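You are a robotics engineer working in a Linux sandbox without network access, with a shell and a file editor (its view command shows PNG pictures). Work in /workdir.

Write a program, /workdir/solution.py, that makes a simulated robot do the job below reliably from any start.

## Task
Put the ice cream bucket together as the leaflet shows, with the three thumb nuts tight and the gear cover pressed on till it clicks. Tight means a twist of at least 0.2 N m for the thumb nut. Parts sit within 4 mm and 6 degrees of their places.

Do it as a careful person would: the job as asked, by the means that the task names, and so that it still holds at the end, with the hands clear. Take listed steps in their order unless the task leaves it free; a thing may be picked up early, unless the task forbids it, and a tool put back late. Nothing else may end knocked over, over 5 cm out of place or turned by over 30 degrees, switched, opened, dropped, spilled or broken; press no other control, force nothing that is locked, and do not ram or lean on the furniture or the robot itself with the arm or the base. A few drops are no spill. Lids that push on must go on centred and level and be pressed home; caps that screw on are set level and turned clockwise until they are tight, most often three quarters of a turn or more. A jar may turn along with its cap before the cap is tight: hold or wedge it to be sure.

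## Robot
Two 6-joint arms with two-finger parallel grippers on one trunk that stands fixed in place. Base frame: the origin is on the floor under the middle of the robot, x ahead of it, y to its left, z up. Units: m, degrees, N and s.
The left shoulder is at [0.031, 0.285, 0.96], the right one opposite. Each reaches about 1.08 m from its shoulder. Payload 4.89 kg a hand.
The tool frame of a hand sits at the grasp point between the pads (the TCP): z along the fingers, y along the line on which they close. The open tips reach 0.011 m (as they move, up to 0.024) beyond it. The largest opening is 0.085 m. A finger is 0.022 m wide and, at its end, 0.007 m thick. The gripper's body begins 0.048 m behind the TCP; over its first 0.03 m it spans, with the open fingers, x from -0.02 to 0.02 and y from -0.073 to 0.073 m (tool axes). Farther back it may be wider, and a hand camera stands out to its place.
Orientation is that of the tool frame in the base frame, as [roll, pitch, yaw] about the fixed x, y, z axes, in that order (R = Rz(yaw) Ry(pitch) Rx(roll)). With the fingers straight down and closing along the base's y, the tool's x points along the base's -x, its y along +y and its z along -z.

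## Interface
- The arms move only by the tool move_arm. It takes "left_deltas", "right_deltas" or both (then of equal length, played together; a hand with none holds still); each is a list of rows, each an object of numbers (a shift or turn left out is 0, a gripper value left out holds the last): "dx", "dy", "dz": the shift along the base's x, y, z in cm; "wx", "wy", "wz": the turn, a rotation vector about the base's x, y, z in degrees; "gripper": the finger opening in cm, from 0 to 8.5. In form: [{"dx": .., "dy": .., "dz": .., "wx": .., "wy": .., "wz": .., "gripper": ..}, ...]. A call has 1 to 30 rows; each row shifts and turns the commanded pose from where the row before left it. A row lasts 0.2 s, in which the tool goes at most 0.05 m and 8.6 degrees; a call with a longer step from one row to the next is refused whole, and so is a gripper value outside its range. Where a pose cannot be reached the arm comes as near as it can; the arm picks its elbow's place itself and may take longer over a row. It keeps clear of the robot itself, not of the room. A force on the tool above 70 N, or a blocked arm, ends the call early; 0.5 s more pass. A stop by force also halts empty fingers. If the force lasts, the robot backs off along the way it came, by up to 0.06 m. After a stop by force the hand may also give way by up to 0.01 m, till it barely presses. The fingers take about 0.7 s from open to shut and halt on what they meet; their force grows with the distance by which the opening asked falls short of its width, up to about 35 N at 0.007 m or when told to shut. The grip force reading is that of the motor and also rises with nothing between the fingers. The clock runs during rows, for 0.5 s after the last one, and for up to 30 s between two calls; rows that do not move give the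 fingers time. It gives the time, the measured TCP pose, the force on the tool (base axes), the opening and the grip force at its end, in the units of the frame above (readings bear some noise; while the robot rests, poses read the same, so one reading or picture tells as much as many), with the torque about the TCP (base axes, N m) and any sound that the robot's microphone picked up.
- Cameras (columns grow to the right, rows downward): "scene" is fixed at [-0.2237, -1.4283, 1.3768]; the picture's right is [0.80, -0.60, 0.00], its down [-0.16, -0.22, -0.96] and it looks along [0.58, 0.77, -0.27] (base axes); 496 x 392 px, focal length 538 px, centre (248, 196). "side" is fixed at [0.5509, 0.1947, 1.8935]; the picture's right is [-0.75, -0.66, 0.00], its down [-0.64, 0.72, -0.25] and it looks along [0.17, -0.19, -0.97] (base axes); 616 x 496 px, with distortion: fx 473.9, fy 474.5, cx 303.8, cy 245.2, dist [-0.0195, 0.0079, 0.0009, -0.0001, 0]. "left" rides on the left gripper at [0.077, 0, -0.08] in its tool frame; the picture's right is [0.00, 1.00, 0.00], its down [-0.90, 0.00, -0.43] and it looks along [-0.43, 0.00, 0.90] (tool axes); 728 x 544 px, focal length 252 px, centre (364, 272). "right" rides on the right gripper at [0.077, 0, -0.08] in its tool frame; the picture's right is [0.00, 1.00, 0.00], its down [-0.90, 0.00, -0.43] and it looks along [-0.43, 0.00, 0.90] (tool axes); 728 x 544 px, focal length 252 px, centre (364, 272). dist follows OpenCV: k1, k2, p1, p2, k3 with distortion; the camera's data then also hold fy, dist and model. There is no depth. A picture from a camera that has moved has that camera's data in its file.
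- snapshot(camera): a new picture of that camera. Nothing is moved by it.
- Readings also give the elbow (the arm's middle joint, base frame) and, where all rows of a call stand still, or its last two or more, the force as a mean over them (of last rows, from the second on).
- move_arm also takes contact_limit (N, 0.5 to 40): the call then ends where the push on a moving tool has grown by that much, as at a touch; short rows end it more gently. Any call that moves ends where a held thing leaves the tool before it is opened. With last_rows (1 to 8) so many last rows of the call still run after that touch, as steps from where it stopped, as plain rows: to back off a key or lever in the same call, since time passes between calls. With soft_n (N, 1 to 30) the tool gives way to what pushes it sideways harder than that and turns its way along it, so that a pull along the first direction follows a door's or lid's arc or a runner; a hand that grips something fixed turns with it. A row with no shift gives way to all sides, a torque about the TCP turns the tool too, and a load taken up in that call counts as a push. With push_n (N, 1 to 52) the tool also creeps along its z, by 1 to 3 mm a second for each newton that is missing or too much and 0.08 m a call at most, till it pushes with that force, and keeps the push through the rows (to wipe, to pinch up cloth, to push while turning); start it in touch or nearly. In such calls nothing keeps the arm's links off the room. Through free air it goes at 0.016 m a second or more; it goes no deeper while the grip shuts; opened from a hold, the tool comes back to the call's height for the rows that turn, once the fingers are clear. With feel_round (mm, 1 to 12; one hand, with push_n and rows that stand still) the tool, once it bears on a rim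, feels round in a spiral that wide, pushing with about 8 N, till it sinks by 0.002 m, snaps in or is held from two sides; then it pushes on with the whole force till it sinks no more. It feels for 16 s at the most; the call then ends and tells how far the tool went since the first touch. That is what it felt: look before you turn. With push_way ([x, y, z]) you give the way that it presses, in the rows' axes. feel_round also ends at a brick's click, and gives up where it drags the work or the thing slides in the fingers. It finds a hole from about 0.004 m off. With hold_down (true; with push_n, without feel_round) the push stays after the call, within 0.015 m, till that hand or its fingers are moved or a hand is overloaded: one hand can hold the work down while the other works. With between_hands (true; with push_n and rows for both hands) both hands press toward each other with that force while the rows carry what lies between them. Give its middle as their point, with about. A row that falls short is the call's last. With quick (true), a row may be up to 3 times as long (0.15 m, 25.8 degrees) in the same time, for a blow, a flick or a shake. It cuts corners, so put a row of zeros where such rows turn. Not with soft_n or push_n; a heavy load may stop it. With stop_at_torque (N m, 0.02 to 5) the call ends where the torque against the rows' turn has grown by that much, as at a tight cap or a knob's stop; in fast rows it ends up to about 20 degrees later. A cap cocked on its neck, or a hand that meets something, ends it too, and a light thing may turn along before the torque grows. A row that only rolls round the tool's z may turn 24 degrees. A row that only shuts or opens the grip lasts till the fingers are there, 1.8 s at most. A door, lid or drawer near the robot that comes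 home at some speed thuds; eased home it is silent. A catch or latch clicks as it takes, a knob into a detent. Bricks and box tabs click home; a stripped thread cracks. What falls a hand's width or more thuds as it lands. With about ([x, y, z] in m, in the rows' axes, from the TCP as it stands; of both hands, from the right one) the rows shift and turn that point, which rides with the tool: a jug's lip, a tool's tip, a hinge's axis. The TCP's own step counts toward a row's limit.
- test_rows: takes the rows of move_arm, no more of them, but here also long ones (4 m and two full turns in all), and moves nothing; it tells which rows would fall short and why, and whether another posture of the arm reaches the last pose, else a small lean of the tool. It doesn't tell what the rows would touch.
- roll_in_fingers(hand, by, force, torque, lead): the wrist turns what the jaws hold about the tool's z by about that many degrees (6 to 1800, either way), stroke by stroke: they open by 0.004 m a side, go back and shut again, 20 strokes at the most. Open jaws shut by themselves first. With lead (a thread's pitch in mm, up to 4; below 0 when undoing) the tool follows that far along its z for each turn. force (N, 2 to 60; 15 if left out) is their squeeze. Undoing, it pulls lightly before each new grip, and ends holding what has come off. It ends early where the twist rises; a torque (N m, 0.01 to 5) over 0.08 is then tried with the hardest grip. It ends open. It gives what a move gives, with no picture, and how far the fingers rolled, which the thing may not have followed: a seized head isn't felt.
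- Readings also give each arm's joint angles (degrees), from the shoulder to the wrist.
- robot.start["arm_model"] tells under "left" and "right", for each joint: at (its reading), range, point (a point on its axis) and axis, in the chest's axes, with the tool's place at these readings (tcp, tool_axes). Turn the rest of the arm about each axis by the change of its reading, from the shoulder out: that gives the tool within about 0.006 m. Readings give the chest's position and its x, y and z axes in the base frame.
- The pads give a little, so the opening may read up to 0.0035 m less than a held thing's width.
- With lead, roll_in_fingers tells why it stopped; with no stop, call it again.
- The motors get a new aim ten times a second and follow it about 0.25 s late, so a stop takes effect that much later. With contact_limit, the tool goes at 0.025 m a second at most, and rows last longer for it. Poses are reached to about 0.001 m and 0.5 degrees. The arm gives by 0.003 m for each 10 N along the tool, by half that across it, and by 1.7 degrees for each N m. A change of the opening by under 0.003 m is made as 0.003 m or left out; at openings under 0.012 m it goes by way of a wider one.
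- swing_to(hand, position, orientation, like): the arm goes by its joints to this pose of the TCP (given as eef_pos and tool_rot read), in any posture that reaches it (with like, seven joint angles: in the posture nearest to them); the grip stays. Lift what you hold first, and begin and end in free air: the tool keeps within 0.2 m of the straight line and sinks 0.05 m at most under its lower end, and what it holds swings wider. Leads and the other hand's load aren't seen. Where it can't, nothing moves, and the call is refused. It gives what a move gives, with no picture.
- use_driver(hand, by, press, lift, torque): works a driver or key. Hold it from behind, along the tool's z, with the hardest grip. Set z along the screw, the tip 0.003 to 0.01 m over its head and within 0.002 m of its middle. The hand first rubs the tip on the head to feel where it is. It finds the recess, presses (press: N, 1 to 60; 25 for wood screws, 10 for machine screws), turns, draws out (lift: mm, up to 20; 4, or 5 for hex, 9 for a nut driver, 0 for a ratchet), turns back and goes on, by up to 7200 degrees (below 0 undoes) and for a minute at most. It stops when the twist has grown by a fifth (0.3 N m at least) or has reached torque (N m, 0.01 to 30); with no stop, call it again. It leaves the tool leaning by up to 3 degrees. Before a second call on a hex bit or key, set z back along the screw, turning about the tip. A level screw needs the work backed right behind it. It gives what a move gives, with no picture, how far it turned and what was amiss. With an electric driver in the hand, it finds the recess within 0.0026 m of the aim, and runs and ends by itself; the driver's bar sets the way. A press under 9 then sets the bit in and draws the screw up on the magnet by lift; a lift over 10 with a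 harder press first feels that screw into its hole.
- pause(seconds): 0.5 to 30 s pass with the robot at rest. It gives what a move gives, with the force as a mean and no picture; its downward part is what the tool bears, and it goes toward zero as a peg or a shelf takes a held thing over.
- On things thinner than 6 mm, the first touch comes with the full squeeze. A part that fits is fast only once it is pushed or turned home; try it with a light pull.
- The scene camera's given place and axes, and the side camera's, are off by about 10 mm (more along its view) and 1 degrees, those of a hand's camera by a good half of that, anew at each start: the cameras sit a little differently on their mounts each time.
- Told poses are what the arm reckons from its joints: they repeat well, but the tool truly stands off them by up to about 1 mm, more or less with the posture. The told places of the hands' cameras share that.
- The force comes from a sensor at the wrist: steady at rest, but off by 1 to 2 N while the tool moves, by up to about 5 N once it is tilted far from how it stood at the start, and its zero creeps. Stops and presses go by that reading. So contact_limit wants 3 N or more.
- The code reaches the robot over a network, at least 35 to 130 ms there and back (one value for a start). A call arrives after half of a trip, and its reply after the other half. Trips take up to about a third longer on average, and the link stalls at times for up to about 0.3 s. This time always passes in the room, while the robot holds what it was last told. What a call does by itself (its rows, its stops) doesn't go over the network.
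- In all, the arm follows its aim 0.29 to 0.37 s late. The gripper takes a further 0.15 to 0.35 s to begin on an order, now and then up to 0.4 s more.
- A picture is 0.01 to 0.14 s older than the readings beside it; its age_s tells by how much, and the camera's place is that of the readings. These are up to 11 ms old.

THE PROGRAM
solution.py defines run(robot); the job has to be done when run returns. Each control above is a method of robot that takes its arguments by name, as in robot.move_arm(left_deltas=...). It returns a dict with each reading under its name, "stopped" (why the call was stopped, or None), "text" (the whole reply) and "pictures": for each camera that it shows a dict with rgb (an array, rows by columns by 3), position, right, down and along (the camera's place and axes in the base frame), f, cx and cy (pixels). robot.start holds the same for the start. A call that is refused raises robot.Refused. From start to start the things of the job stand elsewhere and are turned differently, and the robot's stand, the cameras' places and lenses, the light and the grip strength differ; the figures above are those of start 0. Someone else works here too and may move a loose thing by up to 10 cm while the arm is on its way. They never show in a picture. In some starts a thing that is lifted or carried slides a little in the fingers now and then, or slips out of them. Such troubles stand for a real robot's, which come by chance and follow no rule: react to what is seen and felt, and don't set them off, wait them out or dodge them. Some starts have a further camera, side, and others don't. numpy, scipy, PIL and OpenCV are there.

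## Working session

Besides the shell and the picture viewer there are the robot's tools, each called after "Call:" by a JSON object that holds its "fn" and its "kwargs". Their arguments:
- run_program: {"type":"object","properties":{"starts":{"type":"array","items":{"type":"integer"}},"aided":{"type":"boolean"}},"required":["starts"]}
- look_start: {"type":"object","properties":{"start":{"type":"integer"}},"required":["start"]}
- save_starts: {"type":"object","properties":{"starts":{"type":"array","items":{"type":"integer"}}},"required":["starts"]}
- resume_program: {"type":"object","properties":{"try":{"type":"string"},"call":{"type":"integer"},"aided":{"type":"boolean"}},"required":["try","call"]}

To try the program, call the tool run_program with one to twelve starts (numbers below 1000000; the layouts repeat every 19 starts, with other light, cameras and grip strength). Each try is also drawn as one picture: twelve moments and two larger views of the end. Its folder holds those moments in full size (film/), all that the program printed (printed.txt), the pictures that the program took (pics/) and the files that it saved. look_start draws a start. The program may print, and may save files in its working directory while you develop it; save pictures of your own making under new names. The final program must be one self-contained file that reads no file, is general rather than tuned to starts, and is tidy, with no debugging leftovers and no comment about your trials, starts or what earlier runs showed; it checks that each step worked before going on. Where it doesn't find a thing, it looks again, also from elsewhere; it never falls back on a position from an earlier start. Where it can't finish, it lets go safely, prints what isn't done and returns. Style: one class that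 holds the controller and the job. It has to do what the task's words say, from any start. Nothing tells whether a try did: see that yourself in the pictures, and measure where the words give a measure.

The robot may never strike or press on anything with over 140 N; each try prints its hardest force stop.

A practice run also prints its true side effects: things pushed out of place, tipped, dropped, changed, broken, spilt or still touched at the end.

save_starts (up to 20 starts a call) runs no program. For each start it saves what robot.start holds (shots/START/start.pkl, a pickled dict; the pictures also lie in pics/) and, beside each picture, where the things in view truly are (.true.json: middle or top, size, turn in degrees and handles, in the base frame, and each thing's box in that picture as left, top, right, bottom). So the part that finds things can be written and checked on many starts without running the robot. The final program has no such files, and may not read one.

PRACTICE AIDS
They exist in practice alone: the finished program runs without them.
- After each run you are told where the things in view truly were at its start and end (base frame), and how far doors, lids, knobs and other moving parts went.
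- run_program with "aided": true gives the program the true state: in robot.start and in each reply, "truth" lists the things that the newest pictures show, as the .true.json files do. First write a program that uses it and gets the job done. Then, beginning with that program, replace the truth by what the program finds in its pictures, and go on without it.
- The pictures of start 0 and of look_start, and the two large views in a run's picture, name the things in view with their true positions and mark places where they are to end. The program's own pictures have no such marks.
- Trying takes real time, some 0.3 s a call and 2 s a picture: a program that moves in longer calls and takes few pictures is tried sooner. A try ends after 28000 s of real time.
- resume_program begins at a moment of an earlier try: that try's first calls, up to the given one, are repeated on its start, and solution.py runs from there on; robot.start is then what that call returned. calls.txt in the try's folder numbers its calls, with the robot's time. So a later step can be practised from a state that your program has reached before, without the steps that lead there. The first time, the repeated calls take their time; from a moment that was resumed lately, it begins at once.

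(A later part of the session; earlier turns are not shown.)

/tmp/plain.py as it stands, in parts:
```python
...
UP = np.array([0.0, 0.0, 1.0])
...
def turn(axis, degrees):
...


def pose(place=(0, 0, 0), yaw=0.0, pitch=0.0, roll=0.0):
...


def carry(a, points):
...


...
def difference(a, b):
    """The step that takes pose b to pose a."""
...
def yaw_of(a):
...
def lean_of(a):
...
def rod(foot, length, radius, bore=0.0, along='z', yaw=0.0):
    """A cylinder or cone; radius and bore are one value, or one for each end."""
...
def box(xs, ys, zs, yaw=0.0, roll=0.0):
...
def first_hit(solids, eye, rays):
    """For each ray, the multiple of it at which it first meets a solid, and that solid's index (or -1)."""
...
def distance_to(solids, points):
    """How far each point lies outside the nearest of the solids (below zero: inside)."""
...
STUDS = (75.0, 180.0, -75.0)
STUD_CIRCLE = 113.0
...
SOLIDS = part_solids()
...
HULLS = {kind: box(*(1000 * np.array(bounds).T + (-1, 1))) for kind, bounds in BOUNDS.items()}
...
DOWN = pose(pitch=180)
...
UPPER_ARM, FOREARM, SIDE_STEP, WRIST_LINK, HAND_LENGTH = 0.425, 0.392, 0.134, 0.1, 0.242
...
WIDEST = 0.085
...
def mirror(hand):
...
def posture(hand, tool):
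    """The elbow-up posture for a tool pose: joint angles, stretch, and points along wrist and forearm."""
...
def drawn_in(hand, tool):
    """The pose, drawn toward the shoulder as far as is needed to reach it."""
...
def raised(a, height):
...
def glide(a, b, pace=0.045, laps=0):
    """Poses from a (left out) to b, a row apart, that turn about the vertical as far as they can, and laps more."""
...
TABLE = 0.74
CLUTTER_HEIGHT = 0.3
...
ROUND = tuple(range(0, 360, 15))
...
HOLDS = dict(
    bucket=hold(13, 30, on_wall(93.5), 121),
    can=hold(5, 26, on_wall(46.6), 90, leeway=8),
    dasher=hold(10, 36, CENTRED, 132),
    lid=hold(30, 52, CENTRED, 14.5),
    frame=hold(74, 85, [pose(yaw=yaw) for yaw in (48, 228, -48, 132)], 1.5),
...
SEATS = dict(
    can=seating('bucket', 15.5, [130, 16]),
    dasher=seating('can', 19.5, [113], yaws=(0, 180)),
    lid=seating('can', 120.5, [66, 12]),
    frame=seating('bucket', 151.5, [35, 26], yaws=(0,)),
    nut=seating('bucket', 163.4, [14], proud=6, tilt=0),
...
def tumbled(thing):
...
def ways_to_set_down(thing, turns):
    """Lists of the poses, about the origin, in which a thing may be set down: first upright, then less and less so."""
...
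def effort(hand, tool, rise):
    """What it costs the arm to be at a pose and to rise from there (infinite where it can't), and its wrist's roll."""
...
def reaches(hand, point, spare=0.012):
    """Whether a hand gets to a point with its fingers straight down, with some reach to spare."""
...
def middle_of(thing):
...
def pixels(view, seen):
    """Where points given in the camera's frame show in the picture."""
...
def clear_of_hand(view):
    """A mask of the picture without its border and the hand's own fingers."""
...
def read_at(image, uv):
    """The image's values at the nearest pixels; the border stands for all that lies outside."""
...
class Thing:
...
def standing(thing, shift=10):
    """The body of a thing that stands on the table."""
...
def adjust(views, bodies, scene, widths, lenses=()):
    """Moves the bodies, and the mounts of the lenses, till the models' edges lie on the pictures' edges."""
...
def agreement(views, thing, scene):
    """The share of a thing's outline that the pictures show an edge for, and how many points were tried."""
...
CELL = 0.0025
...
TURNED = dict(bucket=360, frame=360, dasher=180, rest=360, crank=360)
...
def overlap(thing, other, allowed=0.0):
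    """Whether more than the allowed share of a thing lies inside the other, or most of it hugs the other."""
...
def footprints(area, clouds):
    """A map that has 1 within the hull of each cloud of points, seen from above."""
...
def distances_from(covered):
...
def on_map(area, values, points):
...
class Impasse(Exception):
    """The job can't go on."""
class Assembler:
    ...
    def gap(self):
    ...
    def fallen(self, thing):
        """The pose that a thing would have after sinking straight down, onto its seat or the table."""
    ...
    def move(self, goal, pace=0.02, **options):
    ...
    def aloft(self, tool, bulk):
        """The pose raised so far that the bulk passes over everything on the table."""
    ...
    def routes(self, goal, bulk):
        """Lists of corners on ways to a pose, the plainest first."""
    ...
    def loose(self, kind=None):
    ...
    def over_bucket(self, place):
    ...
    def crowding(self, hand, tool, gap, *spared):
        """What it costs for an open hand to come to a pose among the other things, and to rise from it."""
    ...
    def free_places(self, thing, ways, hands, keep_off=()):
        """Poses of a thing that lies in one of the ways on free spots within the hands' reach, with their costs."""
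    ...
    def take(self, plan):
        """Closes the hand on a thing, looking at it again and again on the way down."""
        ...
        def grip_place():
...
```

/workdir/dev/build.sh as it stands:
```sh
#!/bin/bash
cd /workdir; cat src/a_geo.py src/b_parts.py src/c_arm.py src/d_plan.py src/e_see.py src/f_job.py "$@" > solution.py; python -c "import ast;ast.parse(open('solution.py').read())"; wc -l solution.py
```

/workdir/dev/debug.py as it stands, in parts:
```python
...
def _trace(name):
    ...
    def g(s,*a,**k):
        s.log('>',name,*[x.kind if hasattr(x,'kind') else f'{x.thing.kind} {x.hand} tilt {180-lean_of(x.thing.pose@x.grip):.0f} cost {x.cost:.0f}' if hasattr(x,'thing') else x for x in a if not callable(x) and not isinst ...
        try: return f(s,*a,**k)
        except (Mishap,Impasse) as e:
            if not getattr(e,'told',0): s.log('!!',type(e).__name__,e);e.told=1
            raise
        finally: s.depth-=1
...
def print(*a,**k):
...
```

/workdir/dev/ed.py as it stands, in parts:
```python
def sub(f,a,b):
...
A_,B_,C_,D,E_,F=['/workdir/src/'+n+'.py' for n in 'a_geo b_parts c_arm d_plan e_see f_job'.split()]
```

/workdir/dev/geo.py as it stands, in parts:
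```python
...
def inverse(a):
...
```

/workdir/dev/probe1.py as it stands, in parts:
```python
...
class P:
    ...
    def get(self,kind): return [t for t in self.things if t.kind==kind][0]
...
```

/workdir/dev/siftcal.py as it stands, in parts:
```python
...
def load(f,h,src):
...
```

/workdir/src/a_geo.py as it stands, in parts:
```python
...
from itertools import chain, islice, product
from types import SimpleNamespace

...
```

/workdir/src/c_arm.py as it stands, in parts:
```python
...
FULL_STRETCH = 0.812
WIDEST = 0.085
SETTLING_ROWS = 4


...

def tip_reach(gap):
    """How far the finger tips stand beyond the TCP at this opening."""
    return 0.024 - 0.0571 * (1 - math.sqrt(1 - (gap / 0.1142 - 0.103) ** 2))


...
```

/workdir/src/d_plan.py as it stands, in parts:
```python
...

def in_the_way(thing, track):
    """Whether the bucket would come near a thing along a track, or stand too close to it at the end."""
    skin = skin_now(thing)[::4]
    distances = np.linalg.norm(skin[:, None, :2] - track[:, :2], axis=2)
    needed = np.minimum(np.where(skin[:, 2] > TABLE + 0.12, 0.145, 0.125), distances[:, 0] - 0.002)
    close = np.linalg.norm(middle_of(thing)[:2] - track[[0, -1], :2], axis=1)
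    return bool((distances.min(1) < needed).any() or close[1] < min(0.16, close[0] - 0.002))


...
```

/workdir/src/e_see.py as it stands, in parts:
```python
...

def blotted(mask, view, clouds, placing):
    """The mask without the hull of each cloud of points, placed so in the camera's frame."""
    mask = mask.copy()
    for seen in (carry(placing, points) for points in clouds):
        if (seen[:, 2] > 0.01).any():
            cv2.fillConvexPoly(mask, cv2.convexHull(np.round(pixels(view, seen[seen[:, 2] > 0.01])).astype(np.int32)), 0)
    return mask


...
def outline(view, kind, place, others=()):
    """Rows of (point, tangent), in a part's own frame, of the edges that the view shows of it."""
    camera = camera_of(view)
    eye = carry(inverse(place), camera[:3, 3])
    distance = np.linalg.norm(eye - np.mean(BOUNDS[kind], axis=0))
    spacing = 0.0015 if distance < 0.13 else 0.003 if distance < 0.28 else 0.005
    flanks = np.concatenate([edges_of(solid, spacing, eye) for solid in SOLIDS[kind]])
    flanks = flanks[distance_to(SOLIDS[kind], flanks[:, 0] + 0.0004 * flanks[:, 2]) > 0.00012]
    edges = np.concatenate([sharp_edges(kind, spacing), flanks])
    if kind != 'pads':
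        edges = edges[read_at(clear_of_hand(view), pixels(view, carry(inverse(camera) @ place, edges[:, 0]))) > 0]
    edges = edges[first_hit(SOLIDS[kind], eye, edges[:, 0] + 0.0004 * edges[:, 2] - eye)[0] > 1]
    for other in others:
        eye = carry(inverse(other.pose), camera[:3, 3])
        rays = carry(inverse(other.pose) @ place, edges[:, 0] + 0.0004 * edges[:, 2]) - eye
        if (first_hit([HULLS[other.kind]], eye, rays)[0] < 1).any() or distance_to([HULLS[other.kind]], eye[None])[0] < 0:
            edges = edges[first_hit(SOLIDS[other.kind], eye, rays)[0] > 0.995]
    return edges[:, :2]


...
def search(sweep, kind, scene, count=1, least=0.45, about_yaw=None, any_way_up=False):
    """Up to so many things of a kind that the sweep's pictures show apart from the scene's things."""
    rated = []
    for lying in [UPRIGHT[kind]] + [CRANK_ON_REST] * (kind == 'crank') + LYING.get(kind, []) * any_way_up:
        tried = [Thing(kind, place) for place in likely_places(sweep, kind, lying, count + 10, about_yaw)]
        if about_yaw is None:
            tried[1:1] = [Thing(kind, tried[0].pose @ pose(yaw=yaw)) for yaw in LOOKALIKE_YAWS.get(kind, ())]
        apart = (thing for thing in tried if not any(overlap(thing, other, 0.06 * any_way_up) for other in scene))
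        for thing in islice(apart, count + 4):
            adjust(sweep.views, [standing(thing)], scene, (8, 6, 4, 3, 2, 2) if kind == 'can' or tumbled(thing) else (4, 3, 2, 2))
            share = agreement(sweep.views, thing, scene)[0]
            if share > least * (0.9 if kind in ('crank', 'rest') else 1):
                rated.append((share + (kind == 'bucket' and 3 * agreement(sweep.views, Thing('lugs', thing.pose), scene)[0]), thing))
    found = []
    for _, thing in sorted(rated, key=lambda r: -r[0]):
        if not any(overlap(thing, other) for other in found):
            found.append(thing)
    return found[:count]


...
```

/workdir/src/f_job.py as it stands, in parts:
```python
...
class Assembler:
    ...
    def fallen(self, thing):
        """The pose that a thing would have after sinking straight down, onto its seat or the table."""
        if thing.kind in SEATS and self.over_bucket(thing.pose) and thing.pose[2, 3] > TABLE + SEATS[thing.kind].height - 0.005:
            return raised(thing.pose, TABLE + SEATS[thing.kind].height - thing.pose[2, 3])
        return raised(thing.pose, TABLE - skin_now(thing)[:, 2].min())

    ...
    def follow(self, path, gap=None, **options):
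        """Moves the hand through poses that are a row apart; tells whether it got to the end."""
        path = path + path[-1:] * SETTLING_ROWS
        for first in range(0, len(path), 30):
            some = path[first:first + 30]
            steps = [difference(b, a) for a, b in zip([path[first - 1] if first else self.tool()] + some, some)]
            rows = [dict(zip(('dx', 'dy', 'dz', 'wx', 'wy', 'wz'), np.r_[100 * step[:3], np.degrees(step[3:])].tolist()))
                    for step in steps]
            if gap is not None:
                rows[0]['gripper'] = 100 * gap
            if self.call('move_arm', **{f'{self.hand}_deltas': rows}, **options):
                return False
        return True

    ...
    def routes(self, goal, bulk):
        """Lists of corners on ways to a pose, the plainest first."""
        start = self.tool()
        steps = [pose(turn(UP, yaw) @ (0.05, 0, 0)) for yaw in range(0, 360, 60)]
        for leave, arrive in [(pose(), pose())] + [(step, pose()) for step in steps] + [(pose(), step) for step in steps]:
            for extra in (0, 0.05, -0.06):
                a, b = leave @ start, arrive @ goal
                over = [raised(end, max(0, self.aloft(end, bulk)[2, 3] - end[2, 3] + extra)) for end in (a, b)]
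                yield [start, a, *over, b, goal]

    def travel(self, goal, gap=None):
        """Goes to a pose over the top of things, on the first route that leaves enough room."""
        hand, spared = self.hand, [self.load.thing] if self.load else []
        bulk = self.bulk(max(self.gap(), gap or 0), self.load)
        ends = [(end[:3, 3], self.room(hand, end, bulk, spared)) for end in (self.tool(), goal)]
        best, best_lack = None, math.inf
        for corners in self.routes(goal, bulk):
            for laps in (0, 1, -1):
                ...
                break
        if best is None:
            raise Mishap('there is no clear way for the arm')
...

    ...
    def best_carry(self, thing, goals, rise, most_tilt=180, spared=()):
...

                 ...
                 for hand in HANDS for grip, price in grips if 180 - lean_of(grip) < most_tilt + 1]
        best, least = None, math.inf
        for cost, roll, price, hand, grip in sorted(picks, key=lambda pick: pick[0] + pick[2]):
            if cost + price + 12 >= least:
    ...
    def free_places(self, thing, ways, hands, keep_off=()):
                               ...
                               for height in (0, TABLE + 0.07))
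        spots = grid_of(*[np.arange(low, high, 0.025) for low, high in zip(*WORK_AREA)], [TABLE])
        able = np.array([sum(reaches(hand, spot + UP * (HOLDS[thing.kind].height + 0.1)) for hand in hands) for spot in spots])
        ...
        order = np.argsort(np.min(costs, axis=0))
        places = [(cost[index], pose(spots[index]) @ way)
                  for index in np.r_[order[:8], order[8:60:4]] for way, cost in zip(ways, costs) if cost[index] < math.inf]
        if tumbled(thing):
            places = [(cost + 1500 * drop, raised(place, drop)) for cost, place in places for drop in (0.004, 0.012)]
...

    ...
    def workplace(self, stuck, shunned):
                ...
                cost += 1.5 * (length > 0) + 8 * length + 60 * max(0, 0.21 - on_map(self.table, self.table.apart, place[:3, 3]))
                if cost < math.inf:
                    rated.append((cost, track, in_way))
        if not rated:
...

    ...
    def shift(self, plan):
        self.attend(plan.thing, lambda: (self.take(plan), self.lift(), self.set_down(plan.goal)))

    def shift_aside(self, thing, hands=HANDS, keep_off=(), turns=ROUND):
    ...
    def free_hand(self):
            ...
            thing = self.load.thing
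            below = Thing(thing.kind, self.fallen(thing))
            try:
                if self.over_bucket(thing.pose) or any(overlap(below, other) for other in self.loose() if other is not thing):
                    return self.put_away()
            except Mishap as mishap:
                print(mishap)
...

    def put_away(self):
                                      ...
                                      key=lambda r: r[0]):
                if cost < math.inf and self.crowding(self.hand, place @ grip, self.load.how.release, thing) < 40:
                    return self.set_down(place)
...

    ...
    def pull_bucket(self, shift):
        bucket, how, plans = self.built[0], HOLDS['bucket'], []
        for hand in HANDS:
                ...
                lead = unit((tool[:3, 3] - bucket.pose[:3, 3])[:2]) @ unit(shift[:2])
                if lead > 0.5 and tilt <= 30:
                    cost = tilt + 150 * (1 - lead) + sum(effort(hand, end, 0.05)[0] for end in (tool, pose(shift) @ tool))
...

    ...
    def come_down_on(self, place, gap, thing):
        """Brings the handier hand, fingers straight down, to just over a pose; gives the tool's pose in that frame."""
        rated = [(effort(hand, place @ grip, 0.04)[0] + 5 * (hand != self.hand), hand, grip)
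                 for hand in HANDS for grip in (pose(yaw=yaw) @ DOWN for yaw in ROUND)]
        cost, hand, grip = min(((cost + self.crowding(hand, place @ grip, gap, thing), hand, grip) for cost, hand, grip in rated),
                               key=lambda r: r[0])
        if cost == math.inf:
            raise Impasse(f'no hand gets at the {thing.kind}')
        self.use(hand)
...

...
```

```bash
cd /workdir && cat dev/ed.py; for f in src/*.py; do awk -v f=$(basename $f) 'length>120 {print f":"NR": "$0}' $f; done; python - <<'E'
import glob,json,pickle
z=set();c=set()
for f in glob.glob('/workdir/shots/*/pics/*.true.json'):
    for t in json.load(open(f))['things']:
        if t['name']=='ice cream bucket': z.add(t['foot_top_z'][0])
for f in glob.glob('/workdir/shots/*/start.pkl'):
    s=pickle.load(open(f,'rb'));c.add(tuple(round(x,3) for x in s.get('chest position',s.get('chest_position',[0]))))
print(z,c)
E
```

```text
def sub(f,a,b):
    s=open(f).read();assert s.count(a)>=1,(f,a);open(f,'w').write(s.replace(a,b))
def between(f,a,b,new):
    s=open(f).read();i=s.index(a);j=s.index(b,i);open(f,'w').write(s[:i]+new+s[j:])
A_,B_,C_,D,E_,F=['/workdir/src/'+n+'.py' for n in 'a_geo b_parts c_arm d_plan e_see f_job'.split()]
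b_parts.py:28:         lugs += [box((98.7, 124.7), (-12.8, 12.8), (145.4, 150.8), yaw), rod((STUD_CIRCLE, 0, 150.8), 23.4, 2.6, yaw=yaw)]
c_arm.py:35:     lift = math.atan2(joint @ ahead, joint[2]) - math.atan2(FOREARM * math.sin(elbow), UPPER_ARM + FOREARM * math.cos(elbow))
c_arm.py:66:     count = max(1, math.ceil(np.linalg.norm(step[:3]) / pace), math.ceil(math.hypot(yaw, math.degrees(np.linalg.norm(step[3:]))) / 7.5))
d_plan.py:146:     studs = [sum(reaches(hand, carry(bucket @ pose(yaw=stud), (STUD_CIRCLE / 1000, 0, 0.235)), spare) for hand in HANDS) for stud in STUDS]
d_plan.py:147:     return 6 - sum(studs) + sum(2 for hand in HANDS if not reaches(hand, bucket[:3, 3] + 0.31 * UP)) if min(studs) else math.inf
e_see.py:37:             cv2.fillConvexPoly(mask, cv2.convexHull(np.round(pixels(view, seen[seen[:, 2] > 0.01])).astype(np.int32)), 0)
e_see.py:77:         if (first_hit([HULLS[other.kind]], eye, rays)[0] < 1).any() or distance_to([HULLS[other.kind]], eye[None])[0] < 0:
e_see.py:253:         steps = np.repeat(steps[np.argsort(-support)[:40]], 50, axis=0) + chance.normal(size=(2000, 6)) * span * narrowing
e_see.py:271:     """The yaw, in the cover's own frame, at which its wall looks unlike the band above; None if the views show no slot."""
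e_see.py:280:         shown = np.maximum(facing - 0.25, 0) * read_at(clear_of_hand(view), uv).min(0) / np.linalg.norm(rays, axis=1) ** 2
e_see.py:283:             shown *= first_hit(SOLIDS[other.kind], origin, carry(inverse(other.pose) @ cover.pose, points[2]) - origin)[0] > 1
e_see.py:325:     far = (x * CELL + np.float32(sweep.corner[0] - eye[0])) ** 2 + (y[:, None] * CELL + np.float32(sweep.corner[1] - eye[1])) ** 2
e_see.py:396:             adjust(sweep.views, [standing(thing)], scene, (8, 6, 4, 3, 2, 2) if kind == 'can' or tumbled(thing) else (4, 3, 2, 2))
e_see.py:399:                 rated.append((share + (kind == 'bucket' and 3 * agreement(sweep.views, Thing('lugs', thing.pose), scene)[0]), thing))
e_see.py:412:             cv2.fillConvexPoly(covered, cv2.convexHull(np.round((points[:, :2] - area.corner) / CELL).astype(np.int32)), 1)
e_see.py:427:     between = footprints(sweep, [np.array([thing.pose[:3, 3] for thing in scene])]) > cv2.dilate(feet, np.ones((25, 25)))
e_see.py:441:     return SimpleNamespace(corner=sweep.corner, size=sweep.size, inside=distances_from(1 - top), apart=distances_from(clutter))
f_job.py:61:         if thing.kind in SEATS and self.over_bucket(thing.pose) and thing.pose[2, 3] > TABLE + SEATS[thing.kind].height - 0.005:
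f_job.py:77:             rows = [dict(zip(('dx', 'dy', 'dz', 'wx', 'wy', 'wz'), np.r_[100 * step[:3], np.degrees(step[3:])].tolist()))
f_job.py:110:         return least, (np.maximum(on_map(self.table, self.table.apart, points), points[:, 2] - TABLE - CLUTTER_HEIGHT) - radii).min()
f_job.py:121:         for leave, arrive in [(pose(), pose())] + [(step, pose()) for step in steps] + [(pose(), step) for step in steps]:
f_job.py:135:                 path = [drawn_in(hand, tool) for leg, (a, b) in enumerate(zip(corners, corners[1:])) if not np.allclose(a, b)
f_job.py:138:                 if all(p.reached for p in postures[1:]) and abs(np.diff([p.angles for p in postures], axis=0)).max() < 60:
f_job.py:144:                 wanted = np.min([(0.025, 0.025)] + [np.array(room) + 0.25 * np.linalg.norm(tool[:3, 3] - end) for end, room in ends], axis=0)
f_job.py:177:                 self.travel(drawn_in(hand, pose(place, (yaw + 25 * round_number) * mirror(hand)[1], 180 - tilt)), WIDEST)
f_job.py:219:         """Goes round a point and gives one view of it after another: from that low where there is room, else from aloft."""
f_job.py:226:             lowest = pose((*point[:2], TABLE), yaw_of(self.tool()) + 180 + 72 * step) @ DOWN @ pose((distance - 0.077, 0, 0))
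f_job.py:295:             twist = (2, 2, 4) if thing.kind == 'crank' or tumbled(thing) else (0.1, 0.1, 3 if thing.kind in TURNED else 0.01)
f_job.py:304:         moved = np.linalg.norm(middle_of(thing) - middle_of(before)) > 0.008 or thing.pose[:3, 2] @ before.pose[:3, 2] < 0.8
f_job.py:309:         """The poses on the table, round a thing's last known place, at which the views seem to show it; the likeliest first."""
f_job.py:316:                 if on_map(self.table, self.table.inside, middle_of(found)) > 0.004 and agreement(views, found, others)[1] > 25]
f_job.py:349:         """Finds a thing anew, first round where it was, then on the whole table, with a close look at all that is like it."""
f_job.py:391:         return pose((*place[:2], bucket[2, 3] + seat.height), yaw + yaw_of(host.pose if host.kind == 'frame' else bucket))
f_job.py:413:         picks = [(*effort(hand, thing.pose @ grip, 0.05), price + 6 * self.failures[thing, hand, grip.tobytes()], hand, grip)
f_job.py:431:                     best, least = SimpleNamespace(thing=thing, hand=hand, how=how, grip=grip, goal=goal, cost=total), total
f_job.py:437:         from_any, from_tall = (distances_from(footprints(self.table, [points[points[:, 2] > height] for points in taken]))
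f_job.py:440:         able = np.array([sum(reaches(hand, spot + UP * (HOLDS[thing.kind].height + 0.1)) for hand in hands) for spot in spots])
f_job.py:451:                   for index in np.r_[order[:8], order[8:60:4]] for way, cost in zip(ways, costs) if cost[index] < math.inf]
f_job.py:463:         """The easiest track that brings the bucket within reach and off the shunned points, and the things in its way."""
f_job.py:473:                 cost += sum(math.inf if thing.kind == 'rest' or thing is stuck else 1.2 if thing.kind in ('nut', 'gear') else 2
f_job.py:475:                 cost += 1.5 * (length > 0) + 8 * length + 60 * max(0, 0.21 - on_map(self.table, self.table.apart, place[:3, 3]))
f_job.py:582:                 if self.over_bucket(thing.pose) or any(overlap(below, other) for other in self.loose() if other is not thing):
f_job.py:593:         self.move(drawn_in(self.hand, self.aloft(self.tool(), self.bulk(self.gap(), self.load))), 0.005, contact_limit=12)
f_job.py:596:             for cost, place in sorted(((cost + effort(self.hand, place @ grip, 0.05)[0], place) for cost, place in places),
f_job.py:625:                     cost = tilt + 150 * (1 - lead) + sum(effort(hand, end, 0.05)[0] for end in (tool, pose(shift) @ tool))
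f_job.py:628:                         cost += sum(self.crowding(hand, pose(share * shift) @ tool, how.opening, *self.built) for share in (0.5, 1))
f_job.py:691:         return np.linalg.norm(off[:2]) < 0.0035 and -0.003 < off[2] < proud + 0.003 and max(askew, lean_of(thing.pose)) < 5
f_job.py:708:         cost, hand, grip = min(((cost + self.crowding(hand, place @ grip, gap, thing), hand, grip) for cost, hand, grip in rated),
f_job.py:723:         centred = np.linalg.norm((self.tool() - grip_place())[:3, 3] * (1, 1, 0.4)) < 0.0012 and lean_of(self.tool()) > 178.5
f_job.py:759:         """One try at fitting a part; where no grip serves for both taking and fitting it, it is brought nearer first."""
{0.74} {(-0.0, 0.0, 0.96)}
```

```bash
cd /workdir && cp -r src src_run020 && cat > /tmp/e.py <<'E'
exec(open('/workdir/dev/ed.py').read())
sub(B_,"""        lugs += [box((98.7, 124.7), (-12.8, 12.8), (145.4, 150.8), yaw), rod((STUD_CIRCLE, 0, 150.8), 23.4, 2.6, yaw=yaw)]
""","""        lugs += [box((98.7, 124.7), (-12.8, 12.8), (145.4, 150.8), yaw),
                 rod((STUD_CIRCLE, 0, 150.8), 23.4, 2.6, yaw=yaw)]
""")
sub(C_,"""    lift = math.atan2(joint @ ahead, joint[2]) - math.atan2(FOREARM * math.sin(elbow), UPPER_ARM + FOREARM * math.cos(elbow))
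""","""    lift = (math.atan2(joint @ ahead, joint[2])
            - math.atan2(FOREARM * math.sin(elbow), UPPER_ARM + FOREARM * math.cos(elbow)))
""")
sub(C_,"""    count = max(1, math.ceil(np.linalg.norm(step[:3]) / pace), math.ceil(math.hypot(yaw, math.degrees(np.linalg.norm(step[3:]))) / 7.5))
""","""    angle = math.hypot(yaw, math.degrees(np.linalg.norm(step[3:])))
    count = max(1, math.ceil(np.linalg.norm(step[:3]) / pace), math.ceil(angle / 7.5))
""")
between(D,"    studs = [sum(reaches(","\n\ndef in_the_way","""    over_studs = [carry(bucket @ pose(yaw=stud), (STUD_CIRCLE / 1000, 0, 0.235)) for stud in STUDS]
    able = [sum(reaches(hand, point, spare) for hand in HANDS) for point in over_studs]
    if not all(able):
        return math.inf
    return 6 - sum(able) + sum(2 for hand in HANDS if not reaches(hand, bucket[:3, 3] + 0.31 * UP))
""")
sub(E_,'''def blotted(mask, view, clouds, placing):''','''def fill_hull(image, points, value):
    cv2.fillConvexPoly(image, cv2.convexHull(np.round(points).astype(np.int32)), value)


def blotted(mask, view, clouds, placing):''')
sub(E_,"cv2.fillConvexPoly(mask, cv2.convexHull(np.round(pixels(view, seen[seen[:, 2] > 0.01])).astype(np.int32)), 0)","fill_hull(mask, pixels(view, seen[seen[:, 2] > 0.01]), 0)")
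sub(E_,"cv2.fillConvexPoly(covered, cv2.convexHull(np.round((points[:, :2] - area.corner) / CELL).astype(np.int32)), 1)","fill_hull(covered, (points[:, :2] - area.corner) / CELL, 1)")
sub(E_,"""        eye = carry(inverse(other.pose), camera[:3, 3])
        rays = carry(inverse(other.pose) @ place, edges[:, 0] + 0.0004 * edges[:, 2]) - eye
        if (first_hit([HULLS[other.kind]], eye, rays)[0] < 1).any() or distance_to([HULLS[other.kind]], eye[None])[0] < 0:
""","""        eye, hull = carry(inverse(other.pose), camera[:3, 3]), [HULLS[other.kind]]
        rays = carry(inverse(other.pose) @ place, edges[:, 0] + 0.0004 * edges[:, 2]) - eye
        if (first_hit(hull, eye, rays)[0] < 1).any() or distance_to(hull, eye[None])[0] < 0:
""")
sub(E_,"""        steps = np.repeat(steps[np.argsort(-support)[:40]], 50, axis=0) + chance.normal(size=(2000, 6)) * span * narrowing
""","""        leaders = steps[np.argsort(-support)[:40]]
        steps = np.repeat(leaders, 50, axis=0) + chance.normal(size=(2000, 6)) * span * narrowing
""")
sub(E_,'''"""The yaw, in the cover's own frame, at which its wall looks unlike the band above; None if the views show no slot."""''','''"""The yaw, in the cover's frame, at which its wall looks unlike the band above; None if no slot shows."""''')
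sub(E_,"""        shown = np.maximum(facing - 0.25, 0) * read_at(clear_of_hand(view), uv).min(0) / np.linalg.norm(rays, axis=1) ** 2
""","""        shown = np.maximum(facing - 0.25, 0) * read_at(clear_of_hand(view), uv).min(0) / (rays ** 2).sum(1)
""")
sub(E_,"""            shown *= first_hit(SOLIDS[other.kind], origin, carry(inverse(other.pose) @ cover.pose, points[2]) - origin)[0] > 1
""","""            wall = carry(inverse(other.pose) @ cover.pose, points[2])
            shown *= first_hit(SOLIDS[other.kind], origin, wall - origin)[0] > 1
""")
sub(E_,"""    far = (x * CELL + np.float32(sweep.corner[0] - eye[0])) ** 2 + (y[:, None] * CELL + np.float32(sweep.corner[1] - eye[1])) ** 2
""","""    corner = np.float32(sweep.corner - eye[:2])
    far = (x * CELL + corner[0]) ** 2 + (y[:, None] * CELL + corner[1]) ** 2
""")
between(E_,"            adjust(sweep.views, [standing(thing)], scene, (8, 6","    found = []","""            widths = (8, 6, 4, 3, 2, 2) if kind == 'can' or tumbled(thing) else (4, 3, 2, 2)
            adjust(sweep.views, [standing(thing)], scene, widths)
            share = agreement(sweep.views, thing, scene)[0]
            if share > least * (0.9 if kind in ('crank', 'rest') else 1):
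                lugs = agreement(sweep.views, Thing('lugs', thing.pose), scene)[0] if kind == 'bucket' else 0
                rated.append((share + 3 * lugs, thing))
""")
sub(E_,"""    between = footprints(sweep, [np.array([thing.pose[:3, 3] for thing in scene])]) > cv2.dilate(feet, np.ones((25, 25)))
""","""    among = footprints(sweep, [np.array([thing.pose[:3, 3] for thing in scene])])
    between = among > cv2.dilate(feet, np.ones((25, 25)))
""")
sub(E_,"""    return SimpleNamespace(corner=sweep.corner, size=sweep.size, inside=distances_from(1 - top), apart=distances_from(clutter))""","""    return SimpleNamespace(corner=sweep.corner, size=sweep.size,
                           inside=distances_from(1 - top), apart=distances_from(clutter))""")

between(F,"        if thing.kind in SEATS and self.over_bucket(thing.pose) and thing.pose[2, 3] >","        return raised(thing.pose, TABLE - skin_now","""        if thing.kind in SEATS and self.over_bucket(thing.pose):
            over_seat = thing.pose[2, 3] - TABLE - SEATS[thing.kind].height
            if over_seat > -0.005:
                return raised(thing.pose, -over_seat)
""")
between(F,"            steps = [difference(b, a) for a, b in zip([path[first - 1]","            if gap is not None:","""            rows = [row_between(a, b) for a, b in zip([path[first - 1] if first else self.tool()] + some, some)]
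""")
sub(C_,'''def tip_reach(gap):''','''def row_between(a, b):
    """The row of move_arm that leads from pose a to pose b."""
    step = difference(b, a)
    return dict(zip(('dx', 'dy', 'dz', 'wx', 'wy', 'wz'), np.r_[100 * step[:3], np.degrees(step[3:])].tolist()))


def tip_reach(gap):''')
sub(F,"""        return least, (np.maximum(on_map(self.table, self.table.apart, points), points[:, 2] - TABLE - CLUTTER_HEIGHT) - radii).min()
""","""        apart = np.maximum(on_map(self.table, self.table.apart, points), points[:, 2] - TABLE - CLUTTER_HEIGHT)
        return least, (apart - radii).min()
""")
between(F,"        start = self.tool()\n        steps = [pose(turn(UP, yaw)","            for extra in (0, 0.05, -0.06):","""        start, stay = self.tool(), pose()
        steps = [pose(turn(UP, yaw) @ (0.05, 0, 0)) for yaw in range(0, 360, 60)]
        for leave, arrive in [(stay, stay), *product(steps, [stay]), *product([stay], steps)]:
""")
between(F,"    def travel(self, goal, gap=None):","        if best is None:",'''    def path_by(self, corners):
        """Poses along a route that the arm can take in one posture, whichever way the wrist has to roll; or None."""
        for laps in (0, 1, -1):
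            legs = [glide(a, b, 0.04, laps * (leg == 2))
                    for leg, (a, b) in enumerate(zip(corners, corners[1:])) if not np.allclose(a, b)]
            path = [drawn_in(self.hand, tool) for tool in chain(*legs)] or corners[-1:]
            postures = [posture(self.hand, tool) for tool in corners[:1] + path]
            widest_step = abs(np.diff([p.angles for p in postures], axis=0)).max()
            if all(p.reached for p in postures[1:]) and widest_step < 60:
                return path
        return None

    def travel(self, goal, gap=None):
        """Goes to a pose over the top of things, on the first route that leaves enough room."""
        hand, spared = self.hand, [self.load.thing] if self.load else []
        bulk = self.bulk(max(self.gap(), gap or 0), self.load)
        ends = [(end[:3, 3], np.array(self.room(hand, end, bulk, spared))) for end in (self.tool(), goal)]
        best, best_lack = None, math.inf
        for path in filter(None, map(self.path_by, self.routes(goal, bulk))):
            lack = 0
            for tool in path:
                near_ends = [room + 0.25 * np.linalg.norm(tool[:3, 3] - end) for end, room in ends]
                wanted = np.minimum(0.025, np.min(near_ends, axis=0))
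                room = self.room(hand, tool, bulk, spared)
                lack = max(lack, *(wanted - room), math.inf if room[0] < min(0.002, wanted[0] - 0.002) else 0)
            if lack < best_lack:
                best, best_lack = path, lack
            if lack < 0.004:
                break
''')
sub(F,"""                self.travel(drawn_in(hand, pose(place, (yaw + 25 * round_number) * mirror(hand)[1], 180 - tilt)), WIDEST)
""","""                tool = pose(place, (yaw + 25 * round_number) * mirror(hand)[1], 180 - tilt)
                self.travel(drawn_in(hand, tool), WIDEST)
""")
sub(F,'''"""Goes round a point and gives one view of it after another: from that low where there is room, else from aloft."""''','''"""Goes round a point and gives view after view of it: from that height if there is room, else from aloft."""''')
sub(F,"""            lowest = pose((*point[:2], TABLE), yaw_of(self.tool()) + 180 + 72 * step) @ DOWN @ pose((distance - 0.077, 0, 0))
""","""            facing = pose((*point[:2], TABLE), yaw_of(self.tool()) + 180 + 72 * step) @ DOWN
            lowest = facing @ pose((distance - CAMERA_AHEAD, 0, 0))
""")
sub(C_,"WIDEST = 0.085\n","WIDEST = 0.085\nCAMERA_AHEAD = 0.077\n")
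sub(F,"""            twist = (2, 2, 4) if thing.kind == 'crank' or tumbled(thing) else (0.1, 0.1, 3 if thing.kind in TURNED else 0.01)
""","""            leaning = thing.kind == 'crank' or tumbled(thing)
            twist = (2, 2, 4) if leaning else (0.1, 0.1, 3 if thing.kind in TURNED else 0.01)
""")
sub(F,"""        moved = np.linalg.norm(middle_of(thing) - middle_of(before)) > 0.008 or thing.pose[:3, 2] @ before.pose[:3, 2] < 0.8
        if moved and not self.load:
""","""        shifted = np.linalg.norm(middle_of(thing) - middle_of(before)) > 0.008
        tipped = thing.pose[:3, 2] @ before.pose[:3, 2] < 0.8
        if (shifted or tipped) and not self.load:
""")
sub(F,'''"""The poses on the table, round a thing's last known place, at which the views seem to show it; the likeliest first."""''','''"""The poses round a thing's last known place at which the views seem to show it, the likeliest first."""''')
sub(F,"""                if on_map(self.table, self.table.inside, middle_of(found)) > 0.004 and agreement(views, found, others)[1] > 25]
""","""                if on_map(self.table, self.table.inside, middle_of(found)) > 0.004
                and agreement(views, found, others)[1] > 25]
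""")
sub(F,'''"""Finds a thing anew, first round where it was, then on the whole table, with a close look at all that is like it."""''','''"""Finds a thing anew: round where it was, else on the whole table, with a close look at all that is like it."""''')
sub(F,"""        return pose((*place[:2], bucket[2, 3] + seat.height), yaw + yaw_of(host.pose if host.kind == 'frame' else bucket))
""","""        heading = yaw_of(host.pose if host.kind == 'frame' else bucket)
        return pose((*place[:2], bucket[2, 3] + seat.height), heading + yaw)
""")
between(F,"        picks = [(*effort(hand, thing.pose @ grip, 0.05)","        best, least = None, math.inf\n        for cost, roll","""        picks = [(*effort(hand, thing.pose @ grip, 0.05), price + 6 * self.failures[thing, hand, grip.tobytes()],
                  hand, grip) for hand in HANDS for grip, price in grips if 180 - lean_of(grip) < most_tilt + 1]
""")
sub(F,"""                    best, least = SimpleNamespace(thing=thing, hand=hand, how=how, grip=grip, goal=goal, cost=total), total
""","""                    best, least = SimpleNamespace(thing=thing, hand=hand, how=how, grip=grip, goal=goal), total
""")
between(F,"        from_any, from_tall = (distances_from","        spots = grid_of","""        from_any, from_tall = (distances_from(footprints(self.table, [points[points[:, 2] > z] for points in taken]))
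                               for z in (0, TABLE + 0.07))
""")
sub(F,"""        able = np.array([sum(reaches(hand, spot + UP * (HOLDS[thing.kind].height + 0.1)) for hand in hands) for spot in spots])
""","""        over = UP * (HOLDS[thing.kind].height + 0.1)
        able = np.array([sum(reaches(hand, spot + over) for hand in hands) for spot in spots])
""")
sub(F,"""        places = [(cost[index], pose(spots[index]) @ way)
                  for index in np.r_[order[:8], order[8:60:4]] for way, cost in zip(ways, costs) if cost[index] < math.inf]
""","""        places = [(cost[index], pose(spots[index]) @ way) for index in np.r_[order[:8], order[8:60:4]]
                  for way, cost in zip(ways, costs) if cost[index] < math.inf]
""")
sub(F,'''"""The easiest track that brings the bucket within reach and off the shunned points, and the things in its way."""''','''"""The easiest track that brings the bucket within reach and off the shunned points, and what is in its way."""''')
between(F,"                cost += sum(math.inf if thing.kind == 'rest' or thing is stuck","                if cost < math.inf:\n                    rated.append((cost, track","""                cost += sum(math.inf if thing.kind == 'rest' or thing is stuck else
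                            1.2 if thing.kind in ('nut', 'gear') else 2 for thing in in_way)
                apart = on_map(self.table, self.table.apart, place[:3, 3])
                cost += 1.5 * (length > 0) + 8 * length + 60 * max(0, 0.21 - apart)
""")
sub(F,"""            below = Thing(thing.kind, self.fallen(thing))
            try:
                if self.over_bucket(thing.pose) or any(overlap(below, other) for other in self.loose() if other is not thing):
""","""            below = Thing(thing.kind, self.fallen(thing))
            others = [other for other in self.loose() if other is not thing]
            try:
                if self.over_bucket(thing.pose) or any(overlap(below, other) for other in others):
""")
between(F,"        self.move(drawn_in(self.hand, self.aloft(self.tool(), self.bulk(self.gap(), self.load))), 0.005","                if cost < math.inf and self.crowding","""        clear = self.aloft(self.tool(), self.bulk(self.gap(), self.load))
        self.move(drawn_in(self.hand, clear), 0.005, contact_limit=12)
        for ways in ways_to_set_down(thing, ROUND):
            rated = [(cost + effort(self.hand, place @ grip, 0.05)[0], place)
                     for cost, place in self.free_places(thing, ways, [self.hand])]
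            for cost, place in sorted(rated, key=first):
""")
between(F,"                if lead > 0.5 and tilt <= 30:","        self.take(plan)\n        pulled","""                cost = sum(effort(hand, end, 0.05)[0] for end in (tool, pose(shift) @ tool))
                if lead > 0.5 and tilt <= 30 and cost < math.inf:
                    cost += tilt + 150 * (1 - lead) + self.crowding(hand, tool, how.opening, bucket)
                    cost += sum(self.crowding(hand, pose(share * shift) @ tool, how.opening, *self.built)
                                for share in (0.5, 1))
                    rated.append((cost, SimpleNamespace(thing=bucket, hand=hand, how=how, grip=grip)))
        cost, plan = min(rated, key=first, default=(math.inf, None))
        if cost == math.inf:
            raise Impasse('the bucket can not be taken by its rim')
""")
sub(F,"bucket, how, plans = self.built[0], HOLDS['bucket'], []","bucket, how, rated = self.built[0], HOLDS['bucket'], []")
sub(F,"""        return np.linalg.norm(off[:2]) < 0.0035 and -0.003 < off[2] < proud + 0.003 and max(askew, lean_of(thing.pose)) < 5
""","""        in_place = np.linalg.norm(off[:2]) < 0.0035 and -0.003 < off[2] < proud + 0.003
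        return in_place and max(askew, lean_of(thing.pose)) < 5
""")
between(F,"        rated = [(effort(hand, place @ grip, 0.04)[0] + 5","        if cost == math.inf:\n            raise Impasse(f'no hand","""        rated = [(effort(hand, place @ grip, 0.04)[0] + 5 * (hand != self.hand)
                  + self.crowding(hand, place @ grip, gap, thing), hand, grip)
                 for hand in HANDS for grip in (pose(yaw=yaw) @ DOWN for yaw in ROUND)]
        cost, hand, grip = min(rated, key=first)
""")
sub(F,"""        centred = np.linalg.norm((self.tool() - grip_place())[:3, 3] * (1, 1, 0.4)) < 0.0012 and lean_of(self.tool()) > 178.5
        if not (self.load and centred):
""","""        centred = np.linalg.norm((self.tool() - grip_place())[:3, 3] * (1, 1, 0.4)) < 0.0012
        if not (self.load and centred and lean_of(self.tool()) > 178.5):
""")
sub(F,'''"""One try at fitting a part; where no grip serves for both taking and fitting it, it is brought nearer first."""''','''"""One try at fitting a part; if no grip serves for both taking and fitting it, it is brought nearer first."""''')
E
python /tmp/e.py; grep -n "\bfirst\b" src/*.py | grep -v '"""' ; grep -n "key=lambda \w*: -\?\w*\[[01]\]" src/*.py
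```

```text
src/d_plan.py:19:    seat at which it is lined up; yaws: its turns on the host; proud: how far over the seat it first rests; tilt:
src/e_see.py:170:    for first, slack in ((0, np.ones(3) * shift / 1000), (3, np.radians(np.ones(3) * twist))):
src/e_see.py:171:        weights[first:first + 3, first:first + 3] = axes @ np.diag(slack ** -2.0) @ axes.T
src/e_see.py:205:        for first, group, thing, view, edges in terms:
src/e_see.py:209:                slopes[:, first:first + 6] = pull.on_part
src/e_see.py:210:                slopes[:, first + 3:first + 6] += np.cross(lever, pull.on_part[:, :3])
src/f_job.py:76:        for first in range(0, len(path), 30):
src/f_job.py:77:            some = path[first:first + 30]
src/f_job.py:78:            rows = [row_between(a, b) for a, b in zip([path[first - 1] if first else self.tool()] + some, some)]
src/f_job.py:613:            for cost, place in sorted(rated, key=first):
src/f_job.py:646:        cost, plan = min(rated, key=first, default=(math.inf, None))
src/f_job.py:726:        cost, hand, grip = min(rated, key=first)
src/e_see.py:410:    for _, thing in sorted(rated, key=lambda r: -r[0]):
src/f_job.py:307:                trial.pose, share = max((trial.pose, share), found, key=lambda rated: rated[1])
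src/f_job.py:346:        place, share = max(rated, key=lambda r: r[1])
src/f_job.py:428:        for cost, roll, price, hand, grip in sorted(picks, key=lambda pick: pick[0] + pick[2]):
src/f_job.py:467:        return sorted(places, key=lambda place: place[0])
src/f_job.py:494:        return min(rated, key=lambda r: r[0])[1:]
```

```bash
cd /workdir && cat > /tmp/e.py <<'E'
exec(open('/workdir/dev/ed.py').read())
sub(A_,"from types import SimpleNamespace","from operator import itemgetter\nfrom types import SimpleNamespace")
sub(F,"key=first","key=itemgetter(0)")
sub(F,"key=lambda rated: rated[1]","key=itemgetter(1)")
sub(F,"key=lambda r: r[1]","key=itemgetter(1)")
sub(F,"key=lambda r: r[0]","key=itemgetter(0)")
sub(F,"key=lambda place: place[0]","key=itemgetter(0)")
sub(E_,"key=lambda r: -r[0]","key=itemgetter(0), reverse=True")
sub('/workdir/dev/debug.py'," cost {x.cost:.0f}","")
E
python /tmp/e.py; for f in src/*.py; do awk -v f=$(basename $f) 'length>120 {print f":"NR": "$0}' $f; done; grep -n "\.cost" src/*.py dev/fake*.py; cat dev/fake.py | head -60; cat /tmp/smoke/s.py
```

```text
dev/fake.py:28:        self.w=plan.how.width;self.log.append(f'{plan.thing.kind}:{plan.hand[0]}{180-lean_of(plan.thing.pose@plan.grip):.0f}/{plan.cost:.0f}');Assembler.take(self,plan)
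# planner-only dry run: a kinematic stand-in for the robot, true poses as the scene
import os,sys
exec(open('/workdir/dev/lib.py').read());exec(compile(open('/workdir/src/f_job.py').read(),'/workdir/src/f_job.py','exec'))
import re
def layout(s):
    th=true_things(s)
    if not any(t.kind=='rest' for t in th):
        c=[t for t in th if t.kind=='crank']
        if c and c[0].raw['tilt']<5: th.append(Thing('rest',c[0].pose@pose((0.0713,0,-0.0942))))
    raw={t['name']:t for f in glob.glob(f'/workdir/shots/{s%19}/pics/*.true.json') for t in json.load(open(f))['things']}
    return th,raw
class Dry(Assembler):
    def __init__(self,s,table):
        self.things,raw=layout(s);self.table=table;self.built=[t for t in self.things if t.kind=='bucket'];self.hand='right';self.load=None;self.sounds=[];self.taken=None;self.failures=Counter()
        self.T={'left':pose((0.45,0.5,1.08))@DOWN,'right':pose((0.6,-0.3,1.08))@DOWN};self.G={'left':0.085,'right':0.085};self.rows=0;self.log=[]
    def tool(self,hand=None): return self.T[hand or self.hand]
    def gap(self): return self.G[self.hand]
    def take_stock(self): pass
    def follow(self,path,gap=None,**o):
        if gap is not None: self.G[self.hand]=gap
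        self.rows+=len(path)+4
        for p in path:
            if not posture(self.hand,p).reached: self.log.append('UNREACH');break
        self.T[self.hand]=path[-1]
        if self.load: self.relocate(self.load.thing,self.tool()@self.load.pose)
        return True
    def take(self,plan):
        self.w=plan.how.width;self.log.append(f'{plan.thing.kind}:{plan.hand[0]}{180-lean_of(plan.thing.pose@plan.grip):.0f}/{plan.cost:.0f}');Assembler.take(self,plan)
    def grip(self,gap): self.G[self.hand]=gap or self.w
    def call(self,c,**a):
        if a.get('push_n',0)>20: self.sounds.append('snap')
        return 'torque'
    def view(self): return None
    def look(self,t=None): pass
    def check(self,*a): pass
    def find_again(self,t): list(islice(self.views_round(middle_of(t),0.11),2))
    def find_slot(self,c):
        self.use(min(HANDS, key=lambda hand: posture(hand, raised(c.pose, 0.2) @ DOWN).stretch));self.log.append('(%d views)'%len(list(self.views_round(c.pose[:3,3],0.19))));return True
    def confirm(self,t,stud,proud=0):
        assert len(list(islice(self.views_round(t.pose[:3,3],0.1),2)))==2;t.pose=t.pose.copy();t.pose[2,3]=self.seat_of(t.kind,stud)[2,3]
    def set_down(self,p): self.log.append('>(%.2f %.2f)'%tuple(p[:2,3]));Assembler.set_down(self,p)
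    def pull_bucket(self,sh): Assembler.pull_bucket(self,sh);self.log.append('pull(%.2f %.2f)->(%.2f %.2f)'%(*sh[:2],*self.built[0].pose[:2,3]))
def table_for(s):
    th,raw=layout(s);corner=np.array(WORK_AREA[0]);size=(340,640)
    def fill(P): return cv2.fillConvexPoly(np.zeros(size[::-1],np.uint8),cv2.convexHull(np.round((P[:,:2]-corner)/CELL).astype(np.int32)),1)
    return raw
if __name__=='__main__' and sys.argv[0].endswith('fake.py'):
    if not os.path.exists('/tmp/tables.pkl'):
        p,V,L=pickle.load(open('/tmp/ba2.pkl','rb'));del V
        pickle.dump({s:map_table(new_sweep(survey_views(s,L[s]),*WORK_AREA),true_things(s)) for s in STARTS},open('/tmp/tables.pkl','wb'))
    TB=pickle.load(open('/tmp/tables.pkl','rb'));_p=print
    for s in map(int,sys.argv[1:]):
        D=Dry(s,TB[s]);t0=time.time();print=lambda *a:D.log.append('['+' '.join(map(str,a))+']') if 'fitted'not in str(a[0])[-7:] else None
        D.work();_p(s,f'{time.time()-t0:.0f}s rows {D.rows}',' '.join(D.log),flush=True)
import pickle,glob,json,cv2,os,numpy as np
src=open('/workdir/solution.py').read();G={'__name__':'solution_x'};exec(compile(src,'solution.py','exec'),G)
st=pickle.load(open('/workdir/shots/12/start.pkl','rb'))
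files=sorted((f for f in glob.glob('/workdir/runs/015_start12/pics/*.json') if 'true' not in f and '/000_' not in f),key=lambda f:int(os.path.basename(f).split('_')[0]))
class R:
    start=st
    class Refused(Exception): pass
    def move_arm(s,**k): return dict(text='',stopped=None)
    def snapshot(s,camera):
        f=files.pop(0);p=json.load(open(f));p['rgb']=cv2.imread(f[:-4]+'png')[...,::-1].copy();assert camera in f;return dict(pictures={camera:p})
d=G['Debug'](R());d.travel=lambda *a,**k:None
d.take_stock();d.dump('end');print(open('log.txt').read()[-1500:]);print(os.listdir('.'))
```

```bash
cd /workdir && sed -i 's|/{plan.cost:.0f}||' dev/fake.py && (python dev/fake.py 20 22 23 24 25 26 27 28 29 33 | sed 's/ [0-9]*s rows/ rows/' > /tmp/new.txt &
mkdir -p /tmp/old/dev && sed 's|/workdir/src/|/workdir/src_run020/|' dev/lib.py > /tmp/old/dev/lib.py && sed 's|/workdir/src/|/workdir/src_run020/|g; s|/workdir/dev/lib.py|/tmp/old/dev/lib.py|' dev/fake.py > /tmp/old/dev/fake.py && python /tmp/old/dev/fake.py 20 22 23 24 25 26 27 28 29 33 | sed 's/ [0-9]*s rows/ rows/' > /tmp/old.txt; wait); diff /tmp/old.txt /tmp/new.txt && echo same; cut -c1-200 /tmp/new.txt; dev/build.sh dev/debug.py; cd /tmp/smoke && python s.py | tail -18
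```

```text
same
20 rows 1721 nut:l0 >(0.68 0.25) bucket:r0 pull(-0.10 0.04)->(0.69 -0.02) can:r30 >(0.87 -0.15) can:r0 dasher:r0 lid:r0 frame:l0 nut:l0 nut:l0 nut:l0 gear:l0 crank:r0 (5 views) cover:r0
22 rows 1671 bucket:r0 pull(-0.06 0.02)->(0.72 -0.08) can:r30 >(0.92 -0.25) can:r0 dasher:r30 >(0.90 -0.20) dasher:r0 lid:r0 frame:l0 nut:l0 nut:l0 nut:r0 gear:l0 crank:r29 (4 views) cover:r0
23 rows 1982 nut:l0 >(0.73 0.18) nut:l0 >(0.73 0.43) nut:r10 >(0.80 -0.35) bucket:r0 pull(-0.12 -0.08)->(0.73 -0.05) can:r50 >(0.80 -0.35) can:r0 dasher:r0 lid:r0 frame:l0 nut:r0 nut:r0 nut:l0 gear:l0
24 rows 1637 bucket:r0 pull(-0.04 0.06)->(0.74 -0.04) can:r40 >(0.90 -0.20) can:r0 dasher:r0 lid:r0 frame:l0 nut:r0 nut:l0 nut:l0 gear:l0 crank:r0 (5 views) cover:r0
25 rows 1813 nut:l0 >(0.73 0.25) nut:l0 >(0.75 0.13) bucket:r0 pull(-0.10 0.08)->(0.75 -0.06) can:r0 dasher:r0 lid:r10 frame:l0 nut:r0 nut:l0 nut:l0 gear:l0 crank:r0 (5 views) cover:r0
26 rows 1780 nut:l0 >(0.73 0.15) bucket:r0 pull(-0.14 0.02)->(0.69 -0.03) can:r0 dasher:r0 lid:r40 >(0.95 -0.35) lid:r0 frame:l0 nut:l0 nut:l0 nut:l0 gear:l0 crank:r29 (5 views) cover:r0
27 rows 1892 crank:r29 >(0.92 -0.60) nut:l0 >(0.73 0.13) bucket:r0 pull(-0.12 0.00)->(0.74 -0.06) can:r40 >(0.80 -0.25) can:r0 dasher:r0 lid:r0 frame:l0 nut:r0 nut:l0 nut:l0 gear:l0 crank:r29 (5 views
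28 rows 1845 crank:r29 >(0.64 -0.55) nut:l0 >(0.73 0.15) bucket:r0 pull(-0.12 -0.04)->(0.73 -0.07) can:r20 dasher:r0 lid:r10 frame:l0 nut:l0 nut:l0 nut:r0 gear:l0 crank:r29 (5 views) cover:r0
29 rows 1797 crank:r19 >(0.68 -0.52) nut:l0 >(0.70 0.35) bucket:r0 pull(-0.14 0.00)->(0.70 -0.01) can:r0 dasher:r0 lid:r0 frame:l0 nut:l0 nut:l0 nut:l0 gear:l0 crank:r29 (5 views) cover:r0
33 rows 1621 can:r10 dasher:r0 lid:r0 frame:l0 nut:l20 >(0.90 0.10) nut:l0 nut:l0 nut:r0 gear:l0 crank:r0 (5 views) cover:r0
1912 solution.py
  13    0.0 cpu   1  view 13 settled [ 213.9 -280.2  -25. ]
  14    0.0 cpu   1  view 14 settled [ 253.9 -131.2   -3.9]
  14    0.0 cpu  25  FOUND bucket [723.8  58.  739.9] -177 
  14    0.0 cpu  25  FOUND frame [845.2 443.6 740.2] 93 
  14    0.0 cpu  25  FOUND rest [ 726.6 -313.   739.9] -100 
  14    0.0 cpu  25  FOUND can [ 975.7 -259.7  739.9] 0 
  14    0.0 cpu  25  FOUND lid [1002.3 -457.3  740. ] 0 
  14    0.0 cpu  25  FOUND cover [992.3 -65.3 740.1] 0 
  14    0.0 cpu  25  FOUND dasher [ 725.3 -145.8  740. ] 111 
  14    0.0 cpu  25  FOUND gear [634. 388. 740.] 0 
  14    0.0 cpu  25  FOUND nut [662.9 263.9 740. ] 0 
  14    0.0 cpu  25  FOUND nut [645.1 469.7 740. ] 0 
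  14    0.0 cpu  25  FOUND nut [776.7 255.2 740. ] 0 
  14    0.0 cpu  25  FOUND crank [ 739.1 -243.3  833.3] -100 
  14    0.0 cpu  25  MOUNT left [-4.8  1.  11.9] [ 0.6  0.2 -0.6]
  14    0.0 cpu  25  MOUNT right [-3.9 -0.8  6. ] [-0.7 -0.1  0. ]

['end.pkl', 'log.txt', 'views.pkl', 's.py', 'out.txt']
```

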